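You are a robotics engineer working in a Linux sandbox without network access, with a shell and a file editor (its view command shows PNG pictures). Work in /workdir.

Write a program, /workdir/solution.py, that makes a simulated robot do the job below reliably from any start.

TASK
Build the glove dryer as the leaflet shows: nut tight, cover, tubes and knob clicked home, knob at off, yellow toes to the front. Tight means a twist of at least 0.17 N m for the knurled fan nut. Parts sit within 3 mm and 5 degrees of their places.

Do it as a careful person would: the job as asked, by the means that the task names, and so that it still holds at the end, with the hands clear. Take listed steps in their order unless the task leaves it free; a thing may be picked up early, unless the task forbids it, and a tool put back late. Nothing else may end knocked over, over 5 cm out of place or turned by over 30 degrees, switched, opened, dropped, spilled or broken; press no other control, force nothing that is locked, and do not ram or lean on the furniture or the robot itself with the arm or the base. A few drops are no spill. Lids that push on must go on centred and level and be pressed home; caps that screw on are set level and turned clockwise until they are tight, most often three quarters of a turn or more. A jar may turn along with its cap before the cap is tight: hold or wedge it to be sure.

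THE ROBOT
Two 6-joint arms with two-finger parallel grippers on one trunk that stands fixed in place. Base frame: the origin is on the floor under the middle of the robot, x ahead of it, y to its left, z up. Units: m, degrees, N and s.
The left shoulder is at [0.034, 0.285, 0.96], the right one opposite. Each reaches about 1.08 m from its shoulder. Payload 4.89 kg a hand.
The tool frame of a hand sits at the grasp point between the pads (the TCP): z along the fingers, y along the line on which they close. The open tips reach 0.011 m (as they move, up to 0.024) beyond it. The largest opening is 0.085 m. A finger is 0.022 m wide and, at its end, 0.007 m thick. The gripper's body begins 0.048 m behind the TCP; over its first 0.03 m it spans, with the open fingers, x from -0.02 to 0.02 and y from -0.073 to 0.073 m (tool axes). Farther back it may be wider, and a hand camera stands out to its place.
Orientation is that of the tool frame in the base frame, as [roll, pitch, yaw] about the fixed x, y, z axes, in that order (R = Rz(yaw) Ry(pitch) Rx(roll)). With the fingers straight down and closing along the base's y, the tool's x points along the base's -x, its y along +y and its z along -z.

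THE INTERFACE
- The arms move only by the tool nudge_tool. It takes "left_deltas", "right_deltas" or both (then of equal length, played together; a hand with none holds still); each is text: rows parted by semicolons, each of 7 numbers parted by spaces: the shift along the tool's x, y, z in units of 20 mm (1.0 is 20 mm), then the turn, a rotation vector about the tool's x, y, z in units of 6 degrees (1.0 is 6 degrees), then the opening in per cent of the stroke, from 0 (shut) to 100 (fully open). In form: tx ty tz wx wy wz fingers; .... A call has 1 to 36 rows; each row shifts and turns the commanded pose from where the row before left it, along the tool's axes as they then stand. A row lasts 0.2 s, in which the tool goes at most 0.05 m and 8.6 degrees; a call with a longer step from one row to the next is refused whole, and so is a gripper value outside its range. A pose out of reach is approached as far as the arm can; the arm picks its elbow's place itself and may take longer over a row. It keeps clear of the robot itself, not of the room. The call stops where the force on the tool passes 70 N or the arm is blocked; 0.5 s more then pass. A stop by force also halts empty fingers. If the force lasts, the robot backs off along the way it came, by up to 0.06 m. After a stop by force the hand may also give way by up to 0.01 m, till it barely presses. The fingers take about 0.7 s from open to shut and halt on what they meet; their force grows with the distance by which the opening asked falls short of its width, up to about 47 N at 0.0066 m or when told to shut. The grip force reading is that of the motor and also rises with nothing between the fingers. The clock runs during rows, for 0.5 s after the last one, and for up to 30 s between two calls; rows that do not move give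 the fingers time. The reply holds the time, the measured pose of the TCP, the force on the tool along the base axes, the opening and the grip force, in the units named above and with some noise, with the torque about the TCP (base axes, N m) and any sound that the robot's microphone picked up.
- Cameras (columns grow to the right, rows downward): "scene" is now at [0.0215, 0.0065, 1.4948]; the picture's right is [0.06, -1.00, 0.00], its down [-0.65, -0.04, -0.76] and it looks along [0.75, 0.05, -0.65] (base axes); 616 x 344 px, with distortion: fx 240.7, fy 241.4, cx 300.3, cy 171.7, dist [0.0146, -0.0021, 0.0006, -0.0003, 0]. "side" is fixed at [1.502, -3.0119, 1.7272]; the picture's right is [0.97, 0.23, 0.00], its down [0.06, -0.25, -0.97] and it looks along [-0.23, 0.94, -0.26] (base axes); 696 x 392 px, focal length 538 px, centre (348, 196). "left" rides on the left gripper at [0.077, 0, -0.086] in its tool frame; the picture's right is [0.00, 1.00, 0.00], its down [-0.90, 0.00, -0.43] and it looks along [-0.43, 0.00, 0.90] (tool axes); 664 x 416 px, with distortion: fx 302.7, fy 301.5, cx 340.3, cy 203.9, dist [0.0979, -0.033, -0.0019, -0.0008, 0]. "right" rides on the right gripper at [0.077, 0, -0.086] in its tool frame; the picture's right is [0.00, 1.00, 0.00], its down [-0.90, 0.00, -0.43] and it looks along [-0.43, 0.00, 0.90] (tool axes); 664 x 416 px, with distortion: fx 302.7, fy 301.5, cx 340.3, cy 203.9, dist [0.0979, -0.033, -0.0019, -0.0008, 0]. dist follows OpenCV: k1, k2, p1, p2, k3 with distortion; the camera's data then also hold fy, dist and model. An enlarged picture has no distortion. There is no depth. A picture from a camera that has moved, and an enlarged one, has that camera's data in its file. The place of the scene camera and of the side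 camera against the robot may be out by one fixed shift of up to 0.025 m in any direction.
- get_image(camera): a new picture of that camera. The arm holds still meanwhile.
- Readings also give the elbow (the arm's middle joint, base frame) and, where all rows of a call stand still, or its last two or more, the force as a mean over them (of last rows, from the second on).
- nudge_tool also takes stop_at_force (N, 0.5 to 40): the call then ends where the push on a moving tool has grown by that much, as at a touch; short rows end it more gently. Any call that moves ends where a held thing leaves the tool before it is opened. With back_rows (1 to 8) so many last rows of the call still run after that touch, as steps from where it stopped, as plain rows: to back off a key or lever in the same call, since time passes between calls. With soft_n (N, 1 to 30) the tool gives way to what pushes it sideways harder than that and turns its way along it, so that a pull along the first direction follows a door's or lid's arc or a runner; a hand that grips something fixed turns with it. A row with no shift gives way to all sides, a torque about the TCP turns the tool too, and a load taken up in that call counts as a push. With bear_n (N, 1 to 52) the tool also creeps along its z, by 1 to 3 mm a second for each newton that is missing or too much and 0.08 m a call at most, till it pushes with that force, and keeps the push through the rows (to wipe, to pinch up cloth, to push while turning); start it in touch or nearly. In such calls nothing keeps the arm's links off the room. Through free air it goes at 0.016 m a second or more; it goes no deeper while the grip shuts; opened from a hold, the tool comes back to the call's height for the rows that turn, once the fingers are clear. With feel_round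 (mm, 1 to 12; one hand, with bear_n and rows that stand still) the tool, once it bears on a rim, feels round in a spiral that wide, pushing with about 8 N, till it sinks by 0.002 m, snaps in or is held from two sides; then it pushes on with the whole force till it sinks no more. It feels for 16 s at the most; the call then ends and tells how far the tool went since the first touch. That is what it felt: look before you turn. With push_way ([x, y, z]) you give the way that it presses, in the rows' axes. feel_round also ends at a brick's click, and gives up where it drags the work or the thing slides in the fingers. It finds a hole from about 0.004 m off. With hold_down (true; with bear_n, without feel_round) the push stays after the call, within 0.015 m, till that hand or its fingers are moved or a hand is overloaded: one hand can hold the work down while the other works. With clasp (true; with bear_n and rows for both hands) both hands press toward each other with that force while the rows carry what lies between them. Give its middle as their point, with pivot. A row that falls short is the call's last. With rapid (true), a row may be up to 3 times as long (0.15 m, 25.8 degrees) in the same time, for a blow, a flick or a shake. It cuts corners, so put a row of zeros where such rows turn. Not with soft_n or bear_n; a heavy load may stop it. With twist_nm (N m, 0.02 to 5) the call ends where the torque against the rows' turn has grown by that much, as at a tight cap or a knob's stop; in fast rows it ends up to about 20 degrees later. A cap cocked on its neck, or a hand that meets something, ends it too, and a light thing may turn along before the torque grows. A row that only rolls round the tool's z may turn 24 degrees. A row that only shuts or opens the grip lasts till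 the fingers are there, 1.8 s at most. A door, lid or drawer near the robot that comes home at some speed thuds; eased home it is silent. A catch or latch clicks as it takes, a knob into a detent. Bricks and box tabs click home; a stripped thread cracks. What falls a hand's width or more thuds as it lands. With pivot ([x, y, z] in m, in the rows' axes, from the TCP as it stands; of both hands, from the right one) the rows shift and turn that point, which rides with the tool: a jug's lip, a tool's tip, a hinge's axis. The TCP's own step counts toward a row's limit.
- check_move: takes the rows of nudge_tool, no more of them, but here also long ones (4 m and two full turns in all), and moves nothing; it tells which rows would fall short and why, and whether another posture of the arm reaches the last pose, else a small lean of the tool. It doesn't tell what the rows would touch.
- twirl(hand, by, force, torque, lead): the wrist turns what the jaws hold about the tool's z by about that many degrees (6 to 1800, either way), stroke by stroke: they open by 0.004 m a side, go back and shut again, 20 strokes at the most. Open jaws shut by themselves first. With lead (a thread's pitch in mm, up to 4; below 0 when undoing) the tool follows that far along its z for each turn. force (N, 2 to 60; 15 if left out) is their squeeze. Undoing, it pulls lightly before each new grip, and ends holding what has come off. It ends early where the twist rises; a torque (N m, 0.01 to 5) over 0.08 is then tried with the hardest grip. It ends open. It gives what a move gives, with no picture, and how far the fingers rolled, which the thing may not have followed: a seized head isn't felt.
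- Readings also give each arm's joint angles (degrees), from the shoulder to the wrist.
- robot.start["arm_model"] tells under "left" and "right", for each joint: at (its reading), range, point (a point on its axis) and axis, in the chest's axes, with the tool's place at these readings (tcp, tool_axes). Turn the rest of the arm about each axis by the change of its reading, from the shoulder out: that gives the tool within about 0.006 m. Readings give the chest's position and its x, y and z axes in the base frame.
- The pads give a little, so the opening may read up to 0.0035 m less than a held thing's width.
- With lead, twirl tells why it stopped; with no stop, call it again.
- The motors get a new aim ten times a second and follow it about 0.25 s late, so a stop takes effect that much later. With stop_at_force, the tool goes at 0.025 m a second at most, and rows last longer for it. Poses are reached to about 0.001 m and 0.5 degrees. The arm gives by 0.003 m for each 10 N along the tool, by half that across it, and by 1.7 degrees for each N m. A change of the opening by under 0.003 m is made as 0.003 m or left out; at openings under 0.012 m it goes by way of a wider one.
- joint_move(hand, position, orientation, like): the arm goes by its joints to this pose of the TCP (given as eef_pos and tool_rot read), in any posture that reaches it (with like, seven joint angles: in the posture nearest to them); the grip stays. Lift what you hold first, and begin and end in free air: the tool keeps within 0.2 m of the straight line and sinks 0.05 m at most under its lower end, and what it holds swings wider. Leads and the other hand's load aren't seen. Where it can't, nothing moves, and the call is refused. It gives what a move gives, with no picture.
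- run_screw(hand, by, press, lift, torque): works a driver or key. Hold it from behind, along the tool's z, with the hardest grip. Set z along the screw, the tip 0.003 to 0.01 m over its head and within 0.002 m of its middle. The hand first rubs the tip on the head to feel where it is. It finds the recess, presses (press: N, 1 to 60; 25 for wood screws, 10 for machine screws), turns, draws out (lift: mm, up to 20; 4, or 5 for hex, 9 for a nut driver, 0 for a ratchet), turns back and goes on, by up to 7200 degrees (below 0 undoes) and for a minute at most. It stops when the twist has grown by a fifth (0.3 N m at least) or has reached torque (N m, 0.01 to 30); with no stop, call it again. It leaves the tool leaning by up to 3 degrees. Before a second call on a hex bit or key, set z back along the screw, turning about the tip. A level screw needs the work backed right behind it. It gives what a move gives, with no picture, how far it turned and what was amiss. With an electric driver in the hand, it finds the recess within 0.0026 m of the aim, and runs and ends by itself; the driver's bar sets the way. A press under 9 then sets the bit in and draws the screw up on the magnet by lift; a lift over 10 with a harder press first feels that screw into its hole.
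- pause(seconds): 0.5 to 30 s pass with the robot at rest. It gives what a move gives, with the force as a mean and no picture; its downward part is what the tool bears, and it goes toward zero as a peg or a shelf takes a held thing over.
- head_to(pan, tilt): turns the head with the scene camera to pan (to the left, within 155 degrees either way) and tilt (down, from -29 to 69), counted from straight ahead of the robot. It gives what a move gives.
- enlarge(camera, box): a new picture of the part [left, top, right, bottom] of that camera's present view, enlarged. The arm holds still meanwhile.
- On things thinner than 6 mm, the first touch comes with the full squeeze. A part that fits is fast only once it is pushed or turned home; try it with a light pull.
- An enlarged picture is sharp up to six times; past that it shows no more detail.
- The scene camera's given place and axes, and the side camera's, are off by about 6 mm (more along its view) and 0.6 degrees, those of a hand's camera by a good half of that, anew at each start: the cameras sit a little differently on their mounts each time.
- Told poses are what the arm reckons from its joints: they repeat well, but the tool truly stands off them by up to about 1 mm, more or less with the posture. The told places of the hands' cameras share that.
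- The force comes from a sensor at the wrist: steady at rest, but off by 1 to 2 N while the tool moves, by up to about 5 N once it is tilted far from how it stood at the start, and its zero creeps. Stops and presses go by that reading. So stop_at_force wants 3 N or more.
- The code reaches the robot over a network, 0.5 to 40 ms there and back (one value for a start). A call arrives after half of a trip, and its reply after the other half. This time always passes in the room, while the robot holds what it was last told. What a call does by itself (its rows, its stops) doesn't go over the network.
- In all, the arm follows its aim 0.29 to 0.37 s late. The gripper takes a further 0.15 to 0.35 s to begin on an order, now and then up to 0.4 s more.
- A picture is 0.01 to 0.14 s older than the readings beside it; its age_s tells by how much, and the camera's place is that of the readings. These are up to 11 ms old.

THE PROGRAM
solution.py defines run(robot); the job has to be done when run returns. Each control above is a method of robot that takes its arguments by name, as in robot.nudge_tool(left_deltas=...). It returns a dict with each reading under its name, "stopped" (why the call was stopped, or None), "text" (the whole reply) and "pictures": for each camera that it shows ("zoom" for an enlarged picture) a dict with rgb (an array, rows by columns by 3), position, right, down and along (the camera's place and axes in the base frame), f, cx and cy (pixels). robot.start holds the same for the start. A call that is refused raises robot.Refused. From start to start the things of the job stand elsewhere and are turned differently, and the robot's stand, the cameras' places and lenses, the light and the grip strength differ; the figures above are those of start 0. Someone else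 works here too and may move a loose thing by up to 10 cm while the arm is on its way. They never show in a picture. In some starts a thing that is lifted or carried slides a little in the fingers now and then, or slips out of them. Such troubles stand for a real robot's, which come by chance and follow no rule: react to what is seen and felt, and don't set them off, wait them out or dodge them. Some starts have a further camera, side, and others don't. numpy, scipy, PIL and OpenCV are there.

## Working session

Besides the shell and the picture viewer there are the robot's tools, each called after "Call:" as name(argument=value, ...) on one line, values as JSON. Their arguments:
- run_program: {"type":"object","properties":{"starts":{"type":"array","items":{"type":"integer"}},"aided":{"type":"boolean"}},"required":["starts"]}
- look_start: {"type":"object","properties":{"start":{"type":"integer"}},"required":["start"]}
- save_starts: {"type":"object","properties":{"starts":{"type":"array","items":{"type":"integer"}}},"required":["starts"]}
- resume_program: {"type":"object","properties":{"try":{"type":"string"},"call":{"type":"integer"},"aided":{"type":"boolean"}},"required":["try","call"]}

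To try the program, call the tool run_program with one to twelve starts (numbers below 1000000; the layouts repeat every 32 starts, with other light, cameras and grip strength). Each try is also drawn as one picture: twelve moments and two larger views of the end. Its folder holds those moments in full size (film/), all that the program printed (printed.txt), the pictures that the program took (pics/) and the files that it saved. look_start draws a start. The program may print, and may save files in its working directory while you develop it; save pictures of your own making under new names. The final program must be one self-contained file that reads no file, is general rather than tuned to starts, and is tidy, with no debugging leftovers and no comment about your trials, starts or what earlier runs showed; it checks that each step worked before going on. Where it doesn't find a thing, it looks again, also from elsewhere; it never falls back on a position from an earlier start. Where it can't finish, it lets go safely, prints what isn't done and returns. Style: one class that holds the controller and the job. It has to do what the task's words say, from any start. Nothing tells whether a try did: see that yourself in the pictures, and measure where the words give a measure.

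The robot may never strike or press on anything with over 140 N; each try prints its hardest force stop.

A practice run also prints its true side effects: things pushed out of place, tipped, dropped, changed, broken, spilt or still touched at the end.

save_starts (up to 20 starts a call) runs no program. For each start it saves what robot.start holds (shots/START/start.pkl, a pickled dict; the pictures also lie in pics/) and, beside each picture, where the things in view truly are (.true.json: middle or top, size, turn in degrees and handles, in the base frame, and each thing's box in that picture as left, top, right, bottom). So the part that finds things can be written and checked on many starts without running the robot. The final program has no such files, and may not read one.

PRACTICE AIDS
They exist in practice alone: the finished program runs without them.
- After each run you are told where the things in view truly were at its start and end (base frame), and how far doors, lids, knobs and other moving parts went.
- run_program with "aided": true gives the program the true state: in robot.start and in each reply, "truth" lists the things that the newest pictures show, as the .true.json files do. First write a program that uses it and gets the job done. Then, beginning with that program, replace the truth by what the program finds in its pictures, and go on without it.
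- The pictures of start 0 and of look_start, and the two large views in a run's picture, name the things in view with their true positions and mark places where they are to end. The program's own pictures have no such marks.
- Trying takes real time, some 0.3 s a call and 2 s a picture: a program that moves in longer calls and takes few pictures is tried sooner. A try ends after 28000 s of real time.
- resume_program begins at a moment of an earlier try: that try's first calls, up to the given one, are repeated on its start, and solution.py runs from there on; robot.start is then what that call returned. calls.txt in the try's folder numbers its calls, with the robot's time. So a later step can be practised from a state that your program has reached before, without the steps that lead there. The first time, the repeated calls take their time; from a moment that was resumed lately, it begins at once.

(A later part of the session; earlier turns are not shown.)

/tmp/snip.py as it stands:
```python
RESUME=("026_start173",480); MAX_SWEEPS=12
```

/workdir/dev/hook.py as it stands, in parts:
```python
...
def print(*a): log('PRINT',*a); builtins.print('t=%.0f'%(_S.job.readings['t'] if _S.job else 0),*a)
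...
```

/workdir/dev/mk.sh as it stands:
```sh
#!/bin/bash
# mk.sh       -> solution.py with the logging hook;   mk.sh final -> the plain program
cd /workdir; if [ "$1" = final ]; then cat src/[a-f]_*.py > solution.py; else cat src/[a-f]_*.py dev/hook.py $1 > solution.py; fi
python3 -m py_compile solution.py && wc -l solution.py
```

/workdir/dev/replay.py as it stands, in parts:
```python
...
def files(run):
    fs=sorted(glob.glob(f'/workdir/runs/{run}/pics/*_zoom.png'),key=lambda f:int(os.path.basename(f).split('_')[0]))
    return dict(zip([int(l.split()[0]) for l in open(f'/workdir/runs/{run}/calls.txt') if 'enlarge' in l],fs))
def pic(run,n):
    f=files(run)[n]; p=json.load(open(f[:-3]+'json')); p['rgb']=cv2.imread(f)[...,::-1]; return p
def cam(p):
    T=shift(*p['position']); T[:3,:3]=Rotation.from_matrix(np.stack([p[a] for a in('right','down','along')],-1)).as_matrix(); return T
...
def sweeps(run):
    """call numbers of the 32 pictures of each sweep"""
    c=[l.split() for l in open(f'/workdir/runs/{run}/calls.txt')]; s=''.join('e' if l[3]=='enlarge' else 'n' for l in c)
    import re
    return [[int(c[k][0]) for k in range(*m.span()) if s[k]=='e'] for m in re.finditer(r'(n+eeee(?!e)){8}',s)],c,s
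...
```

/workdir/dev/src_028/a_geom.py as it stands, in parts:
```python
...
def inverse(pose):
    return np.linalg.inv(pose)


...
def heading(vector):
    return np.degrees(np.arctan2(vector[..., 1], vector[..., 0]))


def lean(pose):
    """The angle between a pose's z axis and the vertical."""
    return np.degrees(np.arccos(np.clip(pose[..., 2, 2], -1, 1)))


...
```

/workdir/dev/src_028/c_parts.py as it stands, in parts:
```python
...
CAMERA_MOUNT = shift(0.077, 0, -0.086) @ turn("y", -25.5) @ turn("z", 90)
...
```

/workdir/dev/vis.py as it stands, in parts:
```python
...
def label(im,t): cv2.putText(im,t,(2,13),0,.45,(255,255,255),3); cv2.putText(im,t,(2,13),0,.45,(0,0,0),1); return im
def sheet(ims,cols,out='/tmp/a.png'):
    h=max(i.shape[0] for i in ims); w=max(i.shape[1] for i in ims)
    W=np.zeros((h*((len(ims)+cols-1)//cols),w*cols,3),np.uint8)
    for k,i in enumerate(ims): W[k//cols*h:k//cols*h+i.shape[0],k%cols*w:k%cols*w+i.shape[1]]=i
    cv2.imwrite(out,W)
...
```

Call:
run_program(starts=[2000,2001,2002,2003,2004,2005,2006,2007,2008,2009])

```text
start 2000: the program ran to its end; ended at 1037 s after 517 calls; force stops 0; side effects: none; picture: runs/028_start2000/film.png
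truly, at the start (base frame, m): glove dryer base middle [0.898, -0.163, 0.787], turned -91.0 degrees; fan middle [0.894, 0.228, 0.749], turned -139.0 degrees; air filter middle [0.724, 0.178, 0.759], turned -63.0 degrees; scent cartridge middle [0.728, -0.169, 0.76], turned -102.0 degrees; seal collar middle [0.784, 0.262, 0.746], turned -79.0 degrees; boot nozzle middle [1.066, 0.428, 0.77], turned -150.0 degrees; seal collar middle [0.699, 0.273, 0.746], turned 141.0 degrees; boot nozzle middle [0.837, -0.423, 0.77], turned -123.0 degrees; seal collar middle [0.715, 0.404, 0.746], turned 31.0 degrees; glove nozzle middle [0.978, 0.219, 0.781], turned -158.0 degrees; seal collar middle [0.651, 0.055, 0.746], turned -6.0 degrees; glove nozzle middle [0.707, -0.401, 0.781], turned -156.0 degrees; knurled fan nut middle [0.765, 0.047, 0.745], turned 176.0 degrees; fan cover middle [0.712, -0.247, 0.77], turned -176.0 degrees; timer knob middle [0.749, -0.007, 0.748], turned -53.0 degrees; long air tube middle [0.878, 0.342, 0.758], turned 96.0 degrees
truly, at the end (base frame, m): glove dryer base middle [0.898, -0.163, 0.787], turned -91.0 degrees; fan middle [0.898, -0.163, 0.814], turned -111.0 degrees; air filter middle [0.897, -0.163, 0.82], turned -79.0 degrees; scent cartridge middle [0.971, -0.164, 0.821], turned -91.0 degrees; seal collar middle [0.847, -0.052, 0.807], turned -92.0 degrees; boot nozzle middle [0.936, -0.258, 0.963], turned -91.0 degrees; seal collar middle [0.95, -0.258, 0.807], turned 95.0 degrees; boot nozzle middle [0.939, -0.068, 0.963], turned -91.0 degrees; seal collar middle [0.844, -0.271, 0.807], turned -32.0 degrees; glove nozzle middle [0.844, -0.271, 0.915], turned -91.0 degrees; seal collar middle [0.955, -0.068, 0.807], turned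 -23.0 degrees; glove nozzle middle [0.847, -0.052, 0.915], turned -91.0 degrees; knurled fan nut middle [0.898, -0.163, 0.828], turned 167.0 degrees; fan cover middle [0.898, -0.163, 0.832], turned -161.0 degrees; timer knob middle [0.83, -0.161, 0.809], turned -89.0 degrees; long air tube middle [0.951, -0.259, 0.883], turned -171.0 degrees
the glove dryer is built

start 2001: the program ran to its end; ended at 1056 s after 520 calls; force stops 0; side effects: none; picture: runs/028_start2001/film.png
truly, at the start (base frame, m): glove dryer base middle [0.883, -0.185, 0.787], turned -93.0 degrees; fan middle [0.717, 0.201, 0.749], turned -5.0 degrees; air filter middle [0.875, 0.195, 0.759], turned 60.0 degrees; scent cartridge middle [0.652, -0.018, 0.76], turned -52.0 degrees; seal collar middle [0.724, 0.434, 0.746], turned 123.0 degrees; boot nozzle middle [0.822, 0.386, 0.77], turned 127.0 degrees; seal collar middle [0.67, 0.132, 0.746], turned 3.0 degrees; boot nozzle middle [0.785, -0.433, 0.77], turned -132.0 degrees; seal collar middle [0.654, 0.326, 0.746], turned -143.0 degrees; glove nozzle middle [1.035, 0.064, 0.781], turned 24.0 degrees; seal collar middle [0.824, 0.295, 0.746], turned -145.0 degrees; glove nozzle middle [0.677, -0.405, 0.781], turned 112.0 degrees; knurled fan nut middle [0.725, -0.033, 0.745], turned -100.0 degrees; fan cover middle [0.702, -0.197, 0.77], turned -49.0 degrees; timer knob middle [0.686, -0.108, 0.748], turned -75.0 degrees; long air tube middle [0.967, 0.336, 0.758], turned -147.0 degrees
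truly, at the end (base frame, m): glove dryer base middle [0.882, -0.185, 0.787], turned -93.0 degrees; fan middle [0.881, -0.185, 0.814], turned -68.0 degrees; air filter middle [0.882, -0.186, 0.82], turned 27.0 degrees; scent cartridge middle [0.955, -0.189, 0.821], turned -93.0 degrees; seal collar middle [0.822, -0.292, 0.807], turned 0.0 degrees; boot nozzle middle [0.915, -0.282, 0.963], turned -94.0 degrees; seal collar middle [0.942, -0.094, 0.807], turned 0.0 degrees; boot nozzle middle [0.928, -0.092, 0.963], turned -94.0 degrees; seal collar middle [0.93, -0.283, 0.807], turned 166.0 degrees; glove nozzle middle [0.822, -0.291, 0.915], turned 87.0 degrees; seal collar middle [0.836, -0.073, 0.807], turned 149.0 degrees; glove nozzle middle [0.837, -0.072, 0.915], turned -93.0 degrees; knurled fan nut middle [0.882, -0.185, 0.828], turned -112.0 degrees; fan cover middle [0.882, -0.185, 0.832], turned -52.0 degrees; timer knob middle [0.814, -0.181, 0.809], turned -94.0 degrees; long air tube middle [0.931, -0.283, 0.883], turned 162.0 degrees
the glove dryer is built

start 2002: the program ran to its end; ended at 1467 s after 955 calls; force stops 0; side effects: none; picture: runs/028_start2002/film.png
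truly, at the start (base frame, m): glove dryer base middle [0.867, -0.184, 0.787], turned -95.0 degrees; fan middle [0.723, 0.073, 0.749], turned 168.0 degrees; air filter middle [0.846, 0.313, 0.759], turned -131.0 degrees; scent cartridge middle [1.021, -0.144, 0.76], turned 1.0 degrees; seal collar middle [0.689, 0.355, 0.746], turned 137.0 degrees; boot nozzle middle [0.786, 0.428, 0.77], turned 127.0 degrees; seal collar middle [1.027, 0.02, 0.746], turned 64.0 degrees; boot nozzle middle [1.127, -0.297, 0.77], turned 1.0 degrees; seal collar middle [0.691, 0.171, 0.746], turned 149.0 degrees; glove nozzle middle [0.81, 0.021, 0.781], turned 12.0 degrees; seal collar middle [0.772, 0.147, 0.746], turned 24.0 degrees; glove nozzle middle [0.851, -0.418, 0.781], turned -70.0 degrees; knurled fan nut middle [0.685, -0.016, 0.745], turned -180.0 degrees; fan cover middle [0.679, -0.232, 0.77], turned -150.0 degrees; timer knob middle [0.69, -0.123, 0.748], turned -27.0 degrees; long air tube middle [1.008, 0.259, 0.758], turned 21.0 degrees
truly, at the end (base frame, m): glove dryer base middle [0.866, -0.184, 0.787], turned -95.0 degrees; fan middle [0.866, -0.184, 0.814], turned 162.0 degrees; air filter middle [0.866, -0.184, 0.82], turned -41.0 degrees; scent cartridge middle [0.939, -0.191, 0.821], turned -95.0 degrees; seal collar middle [0.912, -0.284, 0.807], turned 162.0 degrees; boot nozzle middle [0.915, -0.093, 0.963], turned -96.0 degrees; seal collar middle [0.804, -0.288, 0.807], turned 57.0 degrees; boot nozzle middle [1.162, -0.28, 0.77], turned -36.0 degrees; seal collar middle [0.825, -0.069, 0.807], turned 158.0 degrees; glove nozzle middle [0.804, -0.289, 0.915], turned 79.0 degrees; seal collar middle [0.929, -0.095, 0.807], turned 12.0 degrees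; glove nozzle middle [0.825, -0.07, 0.915], turned -94.0 degrees; knurled fan nut middle [0.866, -0.184, 0.828], turned 105.0 degrees; fan cover middle [0.866, -0.184, 0.832], turned -140.0 degrees; timer knob middle [0.799, -0.178, 0.809], turned -94.0 degrees; long air tube middle [0.912, -0.284, 0.883], turned 99.0 degrees
trying again, as the boot nozzle slipped out of the fingers
trying again, as the long tube slipped out of the fingers
trying again, as no boot nozzle can be brought to its place
trying again, as no boot nozzle can be brought to its place
trying again, as no boot nozzle can be brought to its place
trying again, as no boot nozzle can be brought to its place
trying again, as no boot nozzle can be brought to its place
trying again, as no boot nozzle can be brought to its place
trying again, as no boot nozzle can be brought to its place
trying again, as no boot nozzle can be brought to its place
trying again, as no boot nozzle can be brought to its place
trying again, as no boot nozzle can be brought to its place
trying again, as no boot nozzle can be brought to its place
stopped, as too many tries have failed; not done: boot nozzle

start 2003: the program ran to its end; ended at 1120 s after 568 calls; force stops 0; side effects: none; picture: runs/028_start2003/film.png
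truly, at the start (base frame, m): glove dryer base middle [0.888, -0.187, 0.787], turned -86.0 degrees; fan middle [0.745, 0.218, 0.749], turned -130.0 degrees; air filter middle [0.772, 0.367, 0.759], turned -142.0 degrees; scent cartridge middle [0.765, -0.408, 0.76], turned -79.0 degrees; seal collar middle [0.686, 0.393, 0.746], turned -79.0 degrees; boot nozzle middle [0.863, 0.398, 0.77], turned -7.0 degrees; seal collar middle [0.725, 0.121, 0.746], turned 180.0 degrees; boot nozzle middle [0.848, -0.438, 0.77], turned 173.0 degrees; seal collar middle [0.885, 0.264, 0.746], turned 3.0 degrees; glove nozzle middle [0.666, 0.195, 0.781], turned -69.0 degrees; seal collar middle [0.686, -0.187, 0.746], turned -3.0 degrees; glove nozzle middle [0.681, -0.373, 0.781], turned -163.0 degrees; knurled fan nut middle [0.644, -0.044, 0.745], turned 164.0 degrees; fan cover middle [0.719, -0.288, 0.77], turned 174.0 degrees; timer knob middle [0.712, -0.118, 0.748], turned -93.0 degrees; long air tube middle [0.949, 0.269, 0.758], turned -176.0 degrees
truly, at the end (base frame, m): glove dryer base middle [0.887, -0.187, 0.787], turned -85.0 degrees; fan middle [0.886, -0.187, 0.814], turned 179.0 degrees; air filter middle [0.888, -0.186, 0.82], turned -174.0 degrees; scent cartridge middle [0.961, -0.181, 0.821], turned -85.0 degrees; seal collar middle [0.826, -0.081, 0.807], turned -120.0 degrees; boot nozzle middle [0.934, -0.278, 0.963], turned -86.0 degrees; seal collar middle [0.95, -0.277, 0.807], turned -161.0 degrees; boot nozzle middle [0.919, -0.089, 0.963], turned -86.0 degrees; seal collar middle [0.843, -0.301, 0.807], turned -41.0 degrees; glove nozzle middle [0.844, -0.3, 0.915], turned 95.0 degrees; seal collar middle [0.935, -0.087, 0.807], turned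 -12.0 degrees; glove nozzle middle [0.827, -0.081, 0.915], turned -87.0 degrees; knurled fan nut middle [0.887, -0.187, 0.828], turned 143.0 degrees; fan cover middle [0.887, -0.187, 0.832], turned 176.0 degrees; timer knob middle [0.819, -0.192, 0.809], turned -89.0 degrees; long air tube middle [0.95, -0.277, 0.883], turned -161.0 degrees
the glove dryer is built

start 2004: the program ran to its end; ended at 1019 s after 547 calls; force stops 0; side effects: none; picture: runs/028_start2004/film.png
truly, at the start (base frame, m): glove dryer base middle [0.871, -0.089, 0.787], turned -94.0 degrees; fan middle [0.819, 0.257, 0.749], turned -93.0 degrees; air filter middle [0.778, 0.353, 0.759], turned 96.0 degrees; scent cartridge middle [0.68, -0.076, 0.76], turned -150.0 degrees; seal collar middle [0.689, 0.419, 0.746], turned 18.0 degrees; boot nozzle middle [0.743, 0.519, 0.77], turned -119.0 degrees; seal collar middle [0.97, 0.512, 0.746], turned -128.0 degrees; boot nozzle middle [0.841, -0.345, 0.77], turned 69.0 degrees; seal collar middle [1.057, 0.257, 0.746], turned -2.0 degrees; glove nozzle middle [0.912, 0.125, 0.781], turned 13.0 degrees; seal collar middle [0.688, 0.306, 0.746], turned -77.0 degrees; glove nozzle middle [0.713, -0.3, 0.781], turned -134.0 degrees; knurled fan nut middle [0.756, 0.159, 0.745], turned 82.0 degrees; fan cover middle [0.681, -0.197, 0.77], turned -179.0 degrees; timer knob middle [0.807, 0.134, 0.748], turned -72.0 degrees; long air tube middle [1.001, 0.335, 0.81], turned 166.0 degrees
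truly, at the end (base frame, m): glove dryer base middle [0.87, -0.089, 0.787], turned -94.0 degrees; fan middle [0.87, -0.089, 0.814], turned 23.0 degrees; air filter middle [0.87, -0.089, 0.82], turned 92.0 degrees; scent cartridge middle [0.944, -0.093, 0.821], turned -94.0 degrees; seal collar middle [0.919, -0.187, 0.807], turned -48.0 degrees; boot nozzle middle [0.916, 0.003, 0.963], turned -94.0 degrees; seal collar middle [0.812, -0.196, 0.807], turned 154.0 degrees; boot nozzle middle [0.904, -0.187, 0.963], turned -93.0 degrees; seal collar middle [0.826, 0.024, 0.807], turned -143.0 degrees; glove nozzle middle [0.826, 0.024, 0.915], turned -93.0 degrees; seal collar middle [0.931, 0.002, 0.807], turned -125.0 degrees; glove nozzle middle [0.812, -0.196, 0.915], turned -93.0 degrees; knurled fan nut middle [0.87, -0.089, 0.828], turned 64.0 degrees; fan cover middle [0.87, -0.089, 0.832], turned 177.0 degrees; timer knob middle [0.802, -0.085, 0.809], turned -95.0 degrees; long air tube middle [0.931, 0.002, 0.883], turned 148.0 degrees
trying again, as the fingers did not close on the cover as they should
the glove dryer is built

start 2005: the program ran to its end; ended at 1261 s after 691 calls; force stops 0; side effects: none; picture: runs/028_start2005/film.png
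truly, at the start (base frame, m): glove dryer base middle [0.903, -0.14, 0.787], turned 101.0 degrees; fan middle [0.687, 0.159, 0.749], turned -99.0 degrees; air filter middle [0.846, 0.334, 0.759], turned -131.0 degrees; scent cartridge middle [0.746, -0.348, 0.76], turned 65.0 degrees; seal collar middle [0.868, 0.444, 0.746], turned 89.0 degrees; boot nozzle middle [0.976, 0.212, 0.77], turned 130.0 degrees; seal collar middle [0.759, 0.378, 0.746], turned 24.0 degrees; boot nozzle middle [0.808, -0.396, 0.77], turned 0.0 degrees; seal collar middle [0.756, 0.273, 0.746], turned -3.0 degrees; glove nozzle middle [0.683, 0.364, 0.781], turned -105.0 degrees; seal collar middle [0.769, 0.08, 0.746], turned -75.0 degrees; glove nozzle middle [0.723, -0.432, 0.781], turned 110.0 degrees; knurled fan nut middle [0.835, 0.059, 0.745], turned 141.0 degrees; fan cover middle [0.712, -0.23, 0.77], turned 90.0 degrees; timer knob middle [0.711, -0.043, 0.748], turned -77.0 degrees; long air tube middle [0.927, 0.336, 0.758], turned -25.0 degrees
truly, at the end (base frame, m): glove dryer base middle [0.903, -0.14, 0.787], turned 101.0 degrees; fan middle [0.903, -0.14, 0.814], turned -119.0 degrees; air filter middle [0.902, -0.139, 0.82], turned -179.0 degrees; scent cartridge middle [0.831, -0.153, 0.821], turned 101.0 degrees; seal collar middle [0.831, -0.057, 0.807], turned -21.0 degrees; boot nozzle middle [0.881, -0.241, 0.963], turned 100.0 degrees; seal collar middle [0.866, -0.243, 0.807], turned 21.0 degrees; boot nozzle middle [0.845, -0.054, 0.963], turned 98.0 degrees; seal collar middle [0.975, -0.238, 0.807], turned -50.0 degrees; glove nozzle middle [0.934, -0.022, 0.915], turned 100.0 degrees; seal collar middle [0.934, -0.022, 0.807], turned -94.0 degrees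; glove nozzle middle [0.974, -0.238, 0.915], turned 102.0 degrees; knurled fan nut middle [0.903, -0.14, 0.828], turned 70.0 degrees; fan cover middle [0.903, -0.14, 0.832], turned 100.0 degrees; timer knob middle [0.969, -0.127, 0.809], turned 100.0 degrees; long air tube middle [0.866, -0.243, 0.883], turned 145.0 degrees
trying again, as the long tube slipped out of the fingers
trying again, as the boot nozzle slipped out of the fingers
trying again, as the boot nozzle lies otherwise than it seemed
trying again, as the boot nozzle slipped out of the fingers
the glove dryer is built

start 2006: the program ran to its end; ended at 966 s after 500 calls; force stops 0; side effects: none; picture: runs/028_start2006/film.png
truly, at the start (base frame, m): glove dryer base middle [0.881, -0.119, 0.787], turned -90.0 degrees; fan middle [0.852, 0.129, 0.749], turned -1.0 degrees; air filter middle [0.773, 0.375, 0.759], turned -156.0 degrees; scent cartridge middle [1.062, -0.115, 0.76], turned -141.0 degrees; seal collar middle [0.682, 0.423, 0.746], turned 74.0 degrees; boot nozzle middle [0.916, 0.474, 0.77], turned 121.0 degrees; seal collar middle [0.706, 0.173, 0.746], turned 81.0 degrees; boot nozzle middle [0.911, -0.362, 0.77], turned -138.0 degrees; seal collar middle [0.664, 0.324, 0.746], turned -32.0 degrees; glove nozzle middle [0.75, 0.282, 0.781], turned -152.0 degrees; seal collar middle [0.924, 0.186, 0.746], turned -152.0 degrees; glove nozzle middle [0.697, -0.332, 0.781], turned -94.0 degrees; knurled fan nut middle [0.727, 0.037, 0.745], turned 178.0 degrees; fan cover middle [0.707, -0.175, 0.77], turned -118.0 degrees; timer knob middle [0.663, -0.029, 0.748], turned -77.0 degrees; long air tube middle [0.936, 0.332, 0.758], turned -112.0 degrees
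truly, at the end (base frame, m): glove dryer base middle [0.881, -0.12, 0.787], turned -90.0 degrees; fan middle [0.882, -0.119, 0.814], turned -17.0 degrees; air filter middle [0.882, -0.12, 0.82], turned -156.0 degrees; scent cartridge middle [0.954, -0.118, 0.821], turned -90.0 degrees; seal collar middle [0.829, -0.01, 0.807], turned 44.0 degrees; boot nozzle middle [0.922, -0.214, 0.963], turned -89.0 degrees; seal collar middle [0.937, -0.214, 0.807], turned 49.0 degrees; boot nozzle middle [0.921, -0.025, 0.963], turned -89.0 degrees; seal collar middle [0.936, -0.025, 0.807], turned -59.0 degrees; glove nozzle middle [0.829, -0.009, 0.915], turned 90.0 degrees; seal collar middle [0.831, -0.229, 0.807], turned -122.0 degrees; glove nozzle middle [0.83, -0.231, 0.915], turned -90.0 degrees; knurled fan nut middle [0.881, -0.12, 0.828], turned 151.0 degrees; fan cover middle [0.881, -0.12, 0.832], turned -118.0 degrees; timer knob middle [0.813, -0.12, 0.809], turned -90.0 degrees; long air tube middle [0.937, -0.214, 0.883], turned 170.0 degrees
the glove dryer is built

start 2007: the program ran to its end; ended at 1210 s after 643 calls; force stops 0; side effects: none; picture: runs/028_start2007/film.png
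truly, at the start (base frame, m): glove dryer base middle [0.87, -0.175, 0.787], turned -90.0 degrees; fan middle [0.658, 0.045, 0.749], turned -162.0 degrees; air filter middle [0.698, 0.357, 0.759], turned 16.0 degrees; scent cartridge middle [0.708, -0.387, 0.76], turned 101.0 degrees; seal collar middle [0.733, 0.451, 0.746], turned 166.0 degrees; boot nozzle middle [0.885, 0.437, 0.77], turned 75.0 degrees; seal collar middle [0.793, 0.037, 0.746], turned -17.0 degrees; boot nozzle middle [1.094, -0.218, 0.77], turned -117.0 degrees; seal collar middle [0.84, 0.345, 0.746], turned -160.0 degrees; glove nozzle middle [0.799, 0.205, 0.781], turned 173.0 degrees; seal collar middle [0.71, 0.252, 0.746], turned -107.0 degrees; glove nozzle middle [0.62, -0.433, 0.781], turned 150.0 degrees; knurled fan nut middle [0.717, 0.077, 0.745], turned -41.0 degrees; fan cover middle [0.794, -0.426, 0.77], turned -167.0 degrees; timer knob middle [0.711, -0.148, 0.748], turned -42.0 degrees; long air tube middle [0.956, 0.314, 0.81], turned 167.0 degrees
truly, at the end (base frame, m): glove dryer base middle [0.869, -0.176, 0.787], turned -90.0 degrees; fan middle [0.869, -0.176, 0.814], turned -132.0 degrees; air filter middle [0.869, -0.175, 0.82], turned -15.0 degrees; scent cartridge middle [0.942, -0.177, 0.821], turned 90.0 degrees; seal collar middle [0.817, -0.066, 0.807], turned 121.0 degrees; boot nozzle middle [0.909, -0.271, 0.963], turned -90.0 degrees; seal collar middle [0.924, -0.27, 0.807], turned -76.0 degrees; boot nozzle middle [0.909, -0.081, 0.963], turned -90.0 degrees; seal collar middle [0.818, -0.286, 0.807], turned 152.0 degrees; glove nozzle middle [0.817, -0.286, 0.915], turned -91.0 degrees; seal collar middle [0.924, -0.081, 0.807], turned -136.0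 degrees; glove nozzle middle [0.818, -0.066, 0.915], turned -90.0 degrees; knurled fan nut middle [0.869, -0.176, 0.828], turned -66.0 degrees; fan cover middle [0.869, -0.176, 0.832], turned -136.0 degrees; timer knob middle [0.801, -0.176, 0.809], turned -89.0 degrees; long air tube middle [0.924, -0.081, 0.883], turned 137.0 degrees
trying again, as the fingers did not close on the boot nozzle as they should
trying again, as the long tube slipped out of the fingers
the glove dryer is built

start 2008: the program ran to its end; ended at 1017 s after 492 calls; force stops 0; side effects: none; picture: runs/028_start2008/film.png
truly, at the start (base frame, m): glove dryer base middle [0.895, -0.158, 0.787], turned -87.0 degrees; fan middle [1.025, 0.155, 0.749], turned -22.0 degrees; air filter middle [0.847, 0.288, 0.759], turned -61.0 degrees; scent cartridge middle [0.727, -0.167, 0.76], turned -175.0 degrees; seal collar middle [0.673, 0.274, 0.746], turned -28.0 degrees; boot nozzle middle [0.814, 0.378, 0.77], turned 109.0 degrees; seal collar middle [0.696, 0.392, 0.746], turned 152.0 degrees; boot nozzle middle [0.828, -0.42, 0.77], turned -172.0 degrees; seal collar middle [0.713, 0.053, 0.746], turned -149.0 degrees; glove nozzle middle [0.81, 0.145, 0.781], turned 71.0 degrees; seal collar middle [0.705, 0.165, 0.746], turned 14.0 degrees; glove nozzle middle [0.737, -0.452, 0.781], turned -131.0 degrees; knurled fan nut middle [0.834, 0.062, 0.745], turned 163.0 degrees; fan cover middle [0.695, -0.249, 0.77], turned -73.0 degrees; timer knob middle [0.731, -0.09, 0.748], turned -47.0 degrees; long air tube middle [1.0, 0.264, 0.758], turned -32.0 degrees
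truly, at the end (base frame, m): glove dryer base middle [0.894, -0.158, 0.787], turned -87.0 degrees; fan middle [0.895, -0.158, 0.814], turned -34.0 degrees; air filter middle [0.894, -0.157, 0.82], turned -148.0 degrees; scent cartridge middle [0.967, -0.155, 0.821], turned -87.0 degrees; seal collar middle [0.848, -0.27, 0.807], turned -71.0 degrees; boot nozzle middle [0.939, -0.25, 0.963], turned -87.0 degrees; seal collar middle [0.837, -0.05, 0.807], turned 109.0 degrees; boot nozzle middle [0.93, -0.061, 0.963], turned -88.0 degrees; seal collar middle [0.944, -0.06, 0.807], turned 64.0 degrees; glove nozzle middle [0.848, -0.27, 0.915], turned -87.0 degrees; seal collar middle [0.954, -0.25, 0.807], turned -12.0 degrees; glove nozzle middle [0.837, -0.05, 0.915], turned -88.0 degrees; knurled fan nut middle [0.894, -0.158, 0.828], turned -88.0 degrees; fan cover middle [0.894, -0.158, 0.832], turned -70.0 degrees; timer knob middle [0.826, -0.161, 0.809], turned -86.0 degrees; long air tube middle [0.954, -0.25, 0.883], turned 167.0 degrees
the glove dryer is built

start 2009: the program ran to its end; ended at 1082 s after 600 calls; force stops 0; side effects: none; picture: runs/028_start2009/film.png
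truly, at the start (base frame, m): glove dryer base middle [0.918, -0.185, 0.787], turned -85.0 degrees; fan middle [0.745, 0.278, 0.749], turned 154.0 degrees; air filter middle [0.682, 0.442, 0.759], turned 87.0 degrees; scent cartridge middle [0.646, -0.164, 0.76], turned -134.0 degrees; seal collar middle [0.629, 0.347, 0.746], turned -72.0 degrees; boot nozzle middle [0.982, 0.382, 0.77], turned 27.0 degrees; seal collar middle [0.819, 0.373, 0.746], turned 1.0 degrees; boot nozzle middle [0.843, -0.439, 0.77], turned -16.0 degrees; seal collar middle [0.755, 0.176, 0.746], turned 26.0 degrees; glove nozzle middle [0.817, 0.287, 0.781], turned -97.0 degrees; seal collar middle [0.824, 0.067, 0.746], turned 178.0 degrees; glove nozzle middle [0.682, -0.404, 0.781], turned 175.0 degrees; knurled fan nut middle [0.676, -0.019, 0.745], turned 105.0 degrees; fan cover middle [0.725, -0.264, 0.77], turned -124.0 degrees; timer knob middle [0.723, -0.148, 0.748], turned -22.0 degrees; long air tube middle [1.024, 0.226, 0.81], turned 158.0 degrees
truly, at the end (base frame, m): glove dryer base middle [0.918, -0.185, 0.787], turned -85.0 degrees; fan middle [0.917, -0.185, 0.814], turned 113.0 degrees; air filter middle [0.917, -0.185, 0.82], turned 46.0 degrees; scent cartridge middle [0.99, -0.179, 0.821], turned -85.0 degrees; seal collar middle [0.965, -0.087, 0.807], turned -96.0 degrees; boot nozzle middle [0.965, -0.276, 0.963], turned -85.0 degrees; seal collar middle [0.857, -0.08, 0.807], turned 20.0 degrees; boot nozzle middle [0.95, -0.087, 0.963], turned -85.0 degrees; seal collar middle [0.98, -0.276, 0.807], turned -1.0 degrees; glove nozzle middle [0.857, -0.081, 0.915], turned -86.0 degrees; seal collar middle [0.875, -0.3, 0.807], turned 149.0 degrees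; glove nozzle middle [0.875, -0.299, 0.915], turned 95.0 degrees; knurled fan nut middle [0.918, -0.185, 0.828], turned 70.0 degrees; fan cover middle [0.918, -0.185, 0.832], turned -119.0 degrees; timer knob middle [0.85, -0.191, 0.809], turned -85.0 degrees; long air tube middle [0.98, -0.276, 0.883], turned 133.0 degrees
trying again, as the filter is not where it was seen
the glove dryer is built
```

```bash
cd /workdir; ls runs/028_start2002 runs/028_start2002/film; head -5 runs/028_start2002/calls.txt; cat runs/028_start2002/printed.txt | head; python3 - <<'E'
exec(open('/workdir/dev/replay.py').read())
S,c,s=sweeps('028_start2002'); print([(x[0],c[x[0]-1][1]) for x in S])
S,c,s=sweeps('028_start2003'); print([(x[0],c[x[0]-1][1]) for x in S])
E
```

```text
runs/028_start2002:
calls.txt
film
film.png
pics
printed.txt
solution.py

runs/028_start2002/film:
00_0s.png
01_41s.png
02_83s.png
03_121s.png
04_187s.png
05_289s.png
06_489s.png
07_604s.png
08_828s.png
09_1133s.png
10_1264s.png
11_1467s.png
1 2.1 s nudge_tool
2 2.1 s enlarge
3 2.2 s enlarge
4 2.2 s enlarge
5 2.3 s enlarge
trying again, as the boot nozzle slipped out of the fingers
trying again, as the long tube slipped out of the fingers
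trying again, as no boot nozzle can be brought to its place
trying again, as no boot nozzle can be brought to its place
trying again, as no boot nozzle can be brought to its place
trying again, as no boot nozzle can be brought to its place
trying again, as no boot nozzle can be brought to its place
trying again, as no boot nozzle can be brought to its place
trying again, as no boot nozzle can be brought to its place
trying again, as no boot nozzle can be brought to its place
[(2, '2.1'), (91, '117.5'), (393, '828.1'), (551, '1125.3'), (591, '1157.8'), (631, '1189.4'), (673, '1228.8'), (713, '1264.3'), (753, '1299.0'), (795, '1338.9'), (835, '1374.2'), (875, '1412.2'), (917, '1452.7')]
[(2, '1.7'), (530, '1105.4')]
```

View /workdir/runs/028_start2002/film.png

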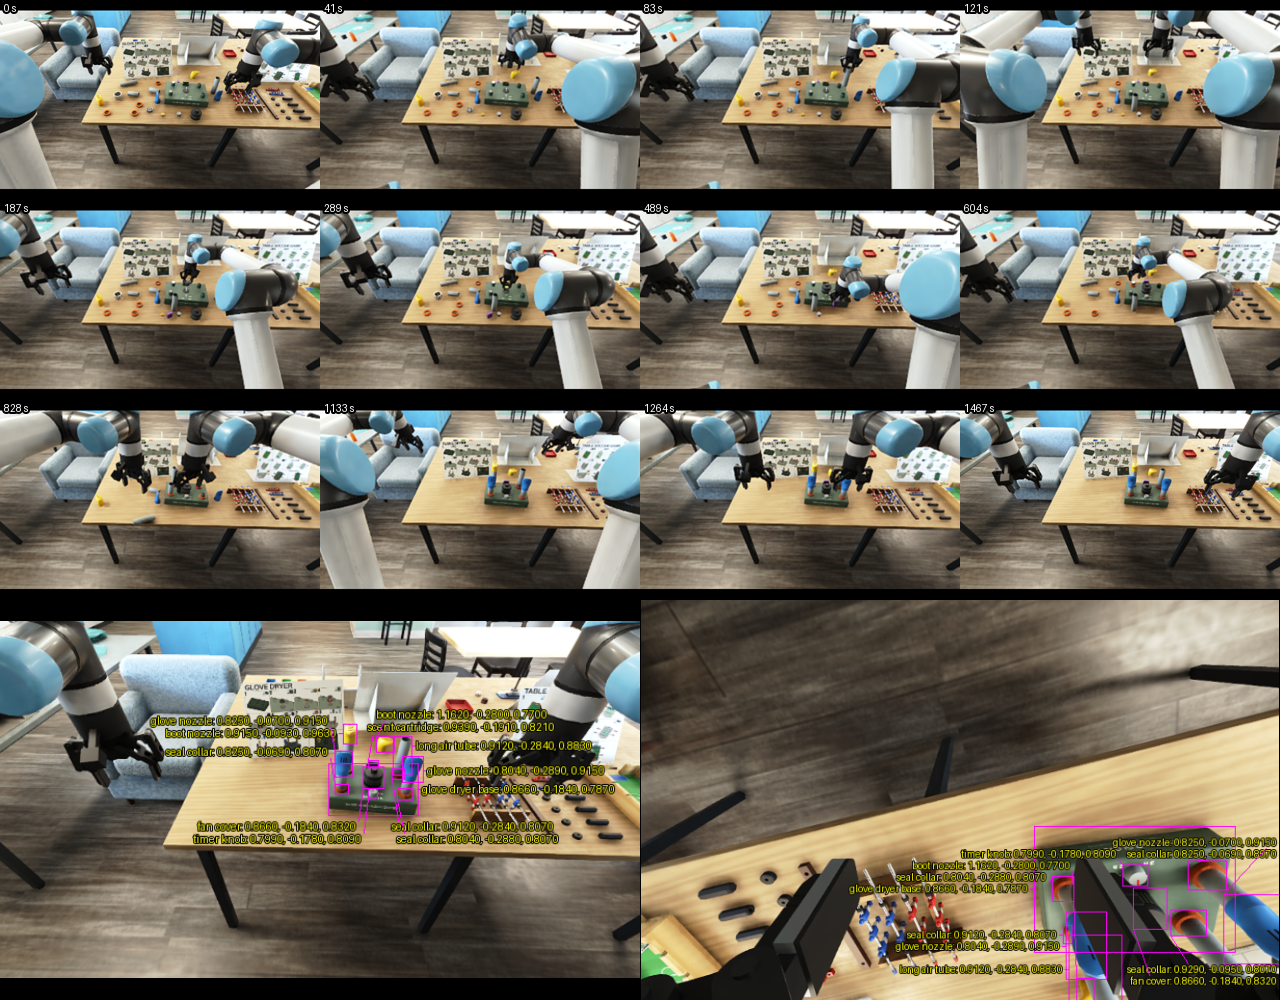

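```bash
cd /workdir; sed -n 55,92p runs/028_start2002/calls.txt | tr '\n' ';'; python3 - <<'E'
exec(open('/workdir/dev/replay.py').read())
run='028_start2002'
ns=[n for n in files(run) if 55<n<91]; print(ns)
ims=[]
for n in ns:
    p=pic(run,n); T=cam(p)@inverse(CAMERA_MOUNT); print(n,T[:3,3],'lean %.0f'%lean(T),'heading',heading(T[:3,2]).round(),p['f'])
    ims.append(label(np.ascontiguousarray(p['rgb'][::-1,::-1,::-1]),str(n)))
sheet(ims[-4:],2)
E
```

```text
55 38.3 s enlarge;56 41.4 s nudge_tool;57 41.4 s enlarge;58 41.5 s enlarge;59 43.4 s nudge_tool;60 43.4 s enlarge;61 46.5 s nudge_tool;62 46.5 s enlarge;63 71.2 s nudge_tool;64 71.2 s enlarge;65 72.1 s nudge_tool;66 74.4 s nudge_tool;67 76.2 s nudge_tool;68 77.7 s nudge_tool;69 81.0 s nudge_tool;70 82.8 s nudge_tool;71 85.5 s nudge_tool;72 86.6 s nudge_tool;73 86.6 s enlarge;74 88.9 s nudge_tool;75 91.5 s nudge_tool;76 93.1 s nudge_tool;77 95.0 s nudge_tool;78 98.1 s nudge_tool;79 99.4 s nudge_tool;80 99.4 s enlarge;81 100.3 s nudge_tool;82 101.8 s nudge_tool;83 104.2 s nudge_tool;84 105.4 s nudge_tool;85 107.1 s nudge_tool;86 109.8 s nudge_tool;87 111.0 s nudge_tool;88 114.5 s nudge_tool;89 115.4 s nudge_tool;90 117.5 s nudge_tool;91 117.5 s enlarge;92 117.5 s enlarge;[57, 58, 60, 62, 64, 73, 80]
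57 [ 0.8079 -0.1685  1.0364] lean 162 heading -14.0 523.7
58 [ 0.8079 -0.1686  1.0364] lean 162 heading -14.0 515.1
60 [ 0.7822 -0.2871  1.0021] lean 142 heading 48.0 523.7
62 [ 0.8662 -0.2419  1.0372] lean 168 heading 78.0 523.7
64 [ 0.9222 -0.4063  0.9268] lean 180 heading 170.0 311.9
73 [ 0.7323 -0.0921  0.9113] lean 180 heading -86.0 311.9
80 [ 1.0737 -0.3051  0.8473] lean 136 heading 7.0 311.9
```

View /tmp/a.png

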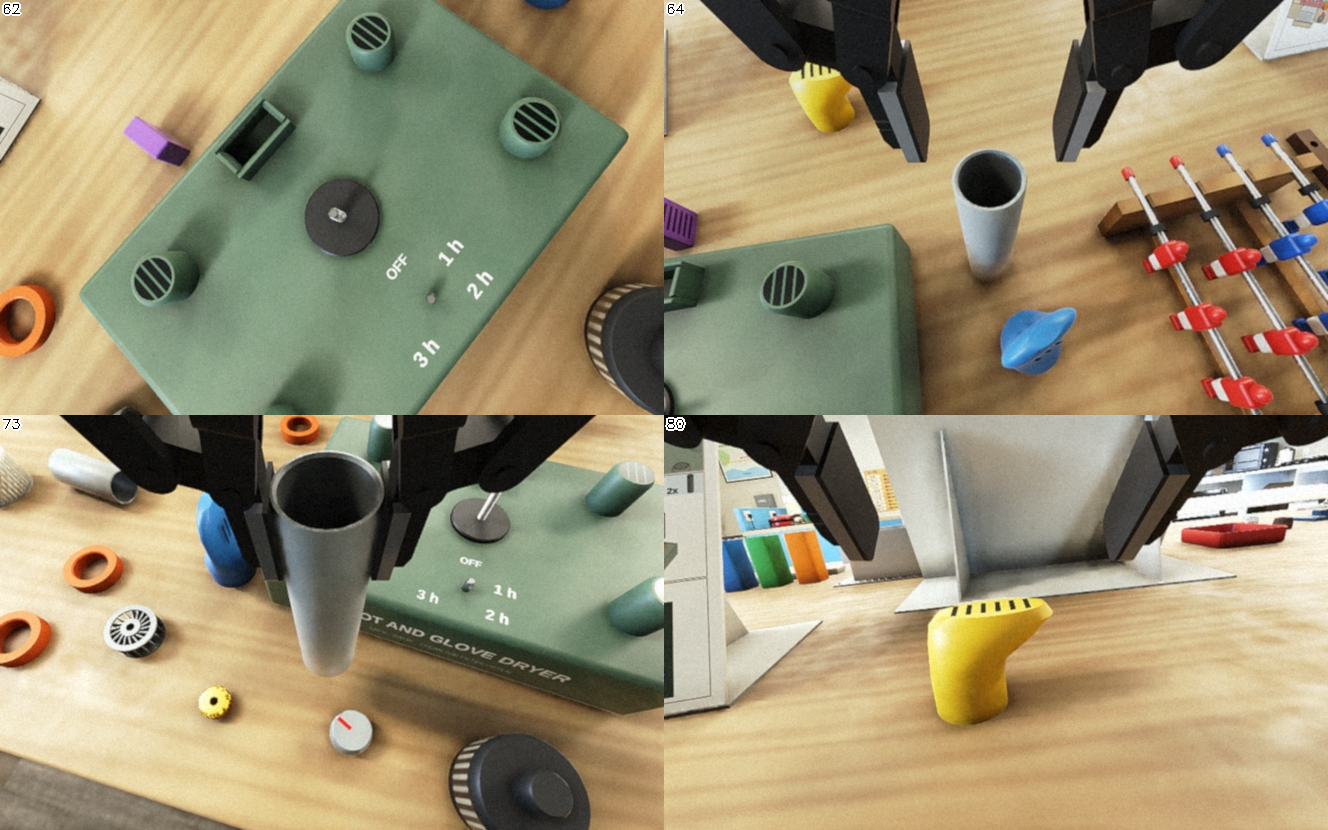

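```bash
cd /workdir; python3 - <<'E'
exec(open('/workdir/dev/replay.py').read())
run='028_start2003'
ns=[n for n in files(run) if pic(run,n)['f']>1000]; print(ns)
ims=[]
for n in ns:
    for m in (n-1,n):
        p=pic(run,m); T=cam(p)@inverse(CAMERA_MOUNT); print(m,T[:3,3],'lean %.0f'%lean(T),'heading',heading(T[:3,0]).round(),p['f'])
        ims.append(label(np.ascontiguousarray(p['rgb'][::-1,::-1,::-1]),str(m)))
sheet(ims[-6:],2)
E
```

```text
[178, 199, 212]
177 [ 0.7129 -0.1172  0.8286] lean 180 heading -169.0 311.9
178 [ 0.7129 -0.1171  0.8288] lean 180 heading -169.0 1511.2
198 [ 0.8197 -0.1925  0.8842] lean 179 heading -161.0 311.9
199 [ 0.8196 -0.1924  0.8842] lean 179 heading -161.0 1511.2
211 [ 0.8197 -0.1929  0.8897] lean 180 heading -175.0 311.9
212 [ 0.8197 -0.1929  0.8897] lean 180 heading -175.0 1509.7
```

View /tmp/a.png

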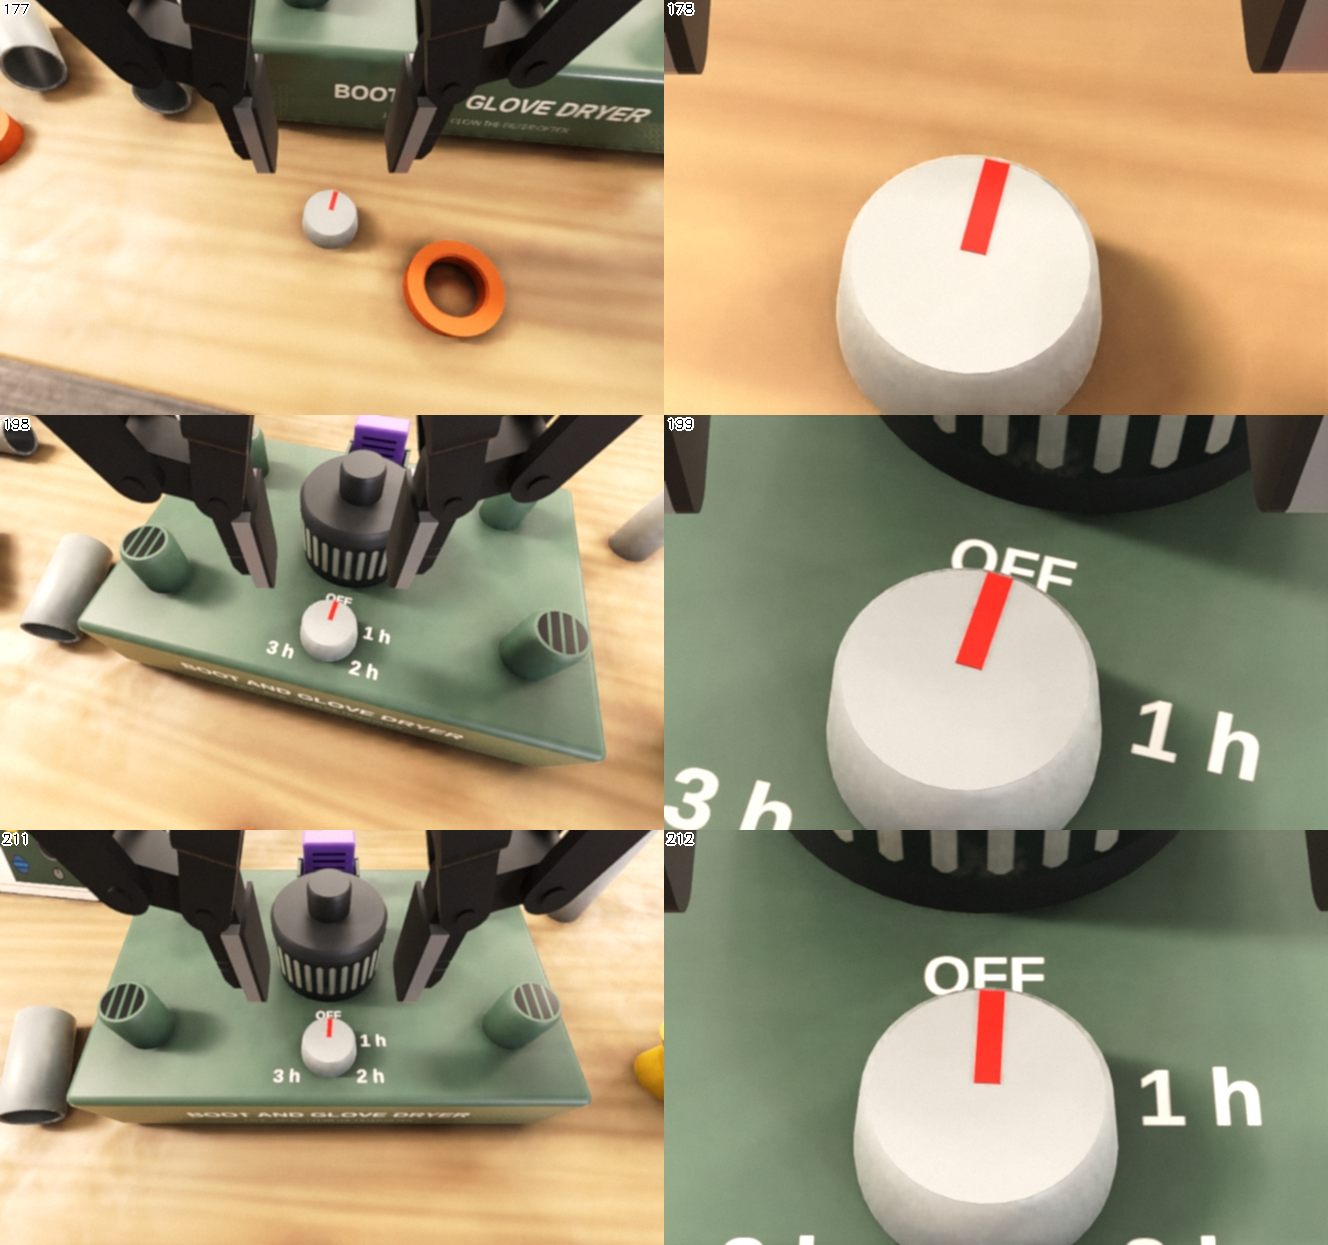

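```bash
cd /workdir; for d in runs/*_start*; do n=${d##*start}; if [ $((n%32)) = 18 -o $((n%32)) = 23 ]; then echo "== $d ($((n%32)))"; grep -h "trying\|built\|stopped" $d/printed.txt | cut -c1-110 | head -5; [ -f $d/log.txt ] && grep "next_move.*boot nozzle right <1\.\(0[7-9]\|1\)" $d/log.txt | cut -c1-230; fi; done
```

```text
== runs/012_start146 (18)
== runs/017_start151 (23)
t=502 trying again, as the collar slipped out of the fingers
t=777 trying again, as the collar does not sit right
t=858 trying again, as the collar does not go in
t=933 trying again, as the collar does not go in
t=1006 trying again, as the collar does not go in
== runs/018_start146 (18)
t=95 trying again, as the boot nozzle lies otherwise than it seemed
t=104 trying again, as the boot nozzle lies otherwise than it seemed
t=1144 the glove dryer is built
next_move([[fan <0.0000 0.0000 0.0650 l0 h0>]]) = MOVE(boot nozzle right <1.1270 -0.2821 0.7388 l0 h1> tool<1.1108 -0.2941 0.8034 l135 h-27> w54 -> <0.7480 0.2600 0.7388 l0 h1> tool<0.7318 0.2481 0.8034 l135 h-27> cost 18.5 table)
next_move([[fan <0.0000 0.0000 0.0650 l0 h0>]]) = MOVE(boot nozzle right <1.1277 -0.2818 0.7388 l0 h1> tool<1.1159 -0.3000 0.7981 l135 h-173> w67 -> <0.7480 0.2600 0.7388 l0 h31> tool<0.7469 0.2383 0.7981 l135 h-143> cost 21.2 tab
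next_move([[fan <0.0000 0.0000 0.0650 l0 h0>]]) = MOVE(boot nozzle right <1.1320 -0.2805 0.7388 l0 h1> tool<1.1216 -0.2989 0.8016 l130 h-173> w66 -> <0.7480 0.2600 0.7388 l0 h31> tool<0.7482 0.2389 0.8016 l130 h-143> cost 24.2 tab
== runs/018_start151 (23)
t=390 trying again, as the filter slipped out of the fingers
t=927 trying again, as the short tube slipped out of the fingers
t=1243 the glove dryer is built
next_move([[fan <0.0000 0.0000 0.0650 l0 h0>]]) = MOVE(boot nozzle right <1.1087 -0.2248 0.7388 l0 h-117> tool<1.0888 -0.2185 0.7955 l140 h28> w52 -> <0.6840 -0.2360 0.7388 l0 h-27> tool<0.6777 -0.2559 0.7955 l140 h118> cost 13.0 
== runs/022_start1298 (18)
trying again, as the base is not where it was
trying again, as the boot nozzle slipped out of the fingers
the glove dryer is built
== runs/022_start1303 (23)
trying again, as the boot nozzle slipped out of the fingers
trying again, as the short tube slipped out of the fingers
trying again, as the glove nozzle slipped out of the fingers
trying again, as no glove nozzle is in sight
trying again, as no glove nozzle is in sight
== runs/023_start1303 (23)
t=63 trying again, as the boot nozzle is not where it was seen
t=410 trying again, as the cartridge slipped out of the fingers
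t=700 trying again, as the collar slipped out of the fingers
t=1167 trying again, as no boot nozzle can be brought to its place
t=1200 trying again, as no boot nozzle can be brought to its place
next_move([[fan <0.0000 0.0000 0.0650 l0 h0>]]) = MOVE(boot nozzle right <1.1077 -0.2255 0.7397 l0 h-117> tool<1.0896 -0.2190 0.7950 l141 h28> w53 -> <0.6840 -0.2360 0.7397 l0 h3> tool<0.6874 -0.2549 0.7950 l141 h148> cost 12.4 ta
== runs/025_start1367 (23)
the glove dryer is built
== runs/026_start151 (23)
t=732 trying again, as the long tube slipped out of the fingers
t=792 trying again, as the long tube sits awkwardly in the fingers
t=1111 trying again, as the boot nozzle slipped out of the fingers
t=1235 the glove dryer is built
next_move([[fan <0.0000 0.0000 0.0650 l0 h0>]]) = MOVE(boot nozzle right <1.1087 -0.2246 0.7392 l0 h-117> tool<1.0880 -0.2190 0.7915 l138 h21> w48 -> <0.6840 -0.2360 0.7392 l0 h-27> tool<0.6783 -0.2567 0.7915 l138 h111> cost 12.6 
== runs/028_start2002 (18)
trying again, as the boot nozzle slipped out of the fingers
trying again, as the long tube slipped out of the fingers
trying again, as no boot nozzle can be brought to its place
trying again, as no boot nozzle can be brought to its place
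trying again, as no boot nozzle can be brought to its place
== runs/028_start2007 (23)
trying again, as the fingers did not close on the boot nozzle as they should
trying again, as the long tube slipped out of the fingers
the glove dryer is built
```

```bash
cd /workdir; printf 'STOP_AFTER=1\n' > /tmp/snip.py; dev/mk.sh /tmp/snip.py
```

```text
2269 solution.py
```

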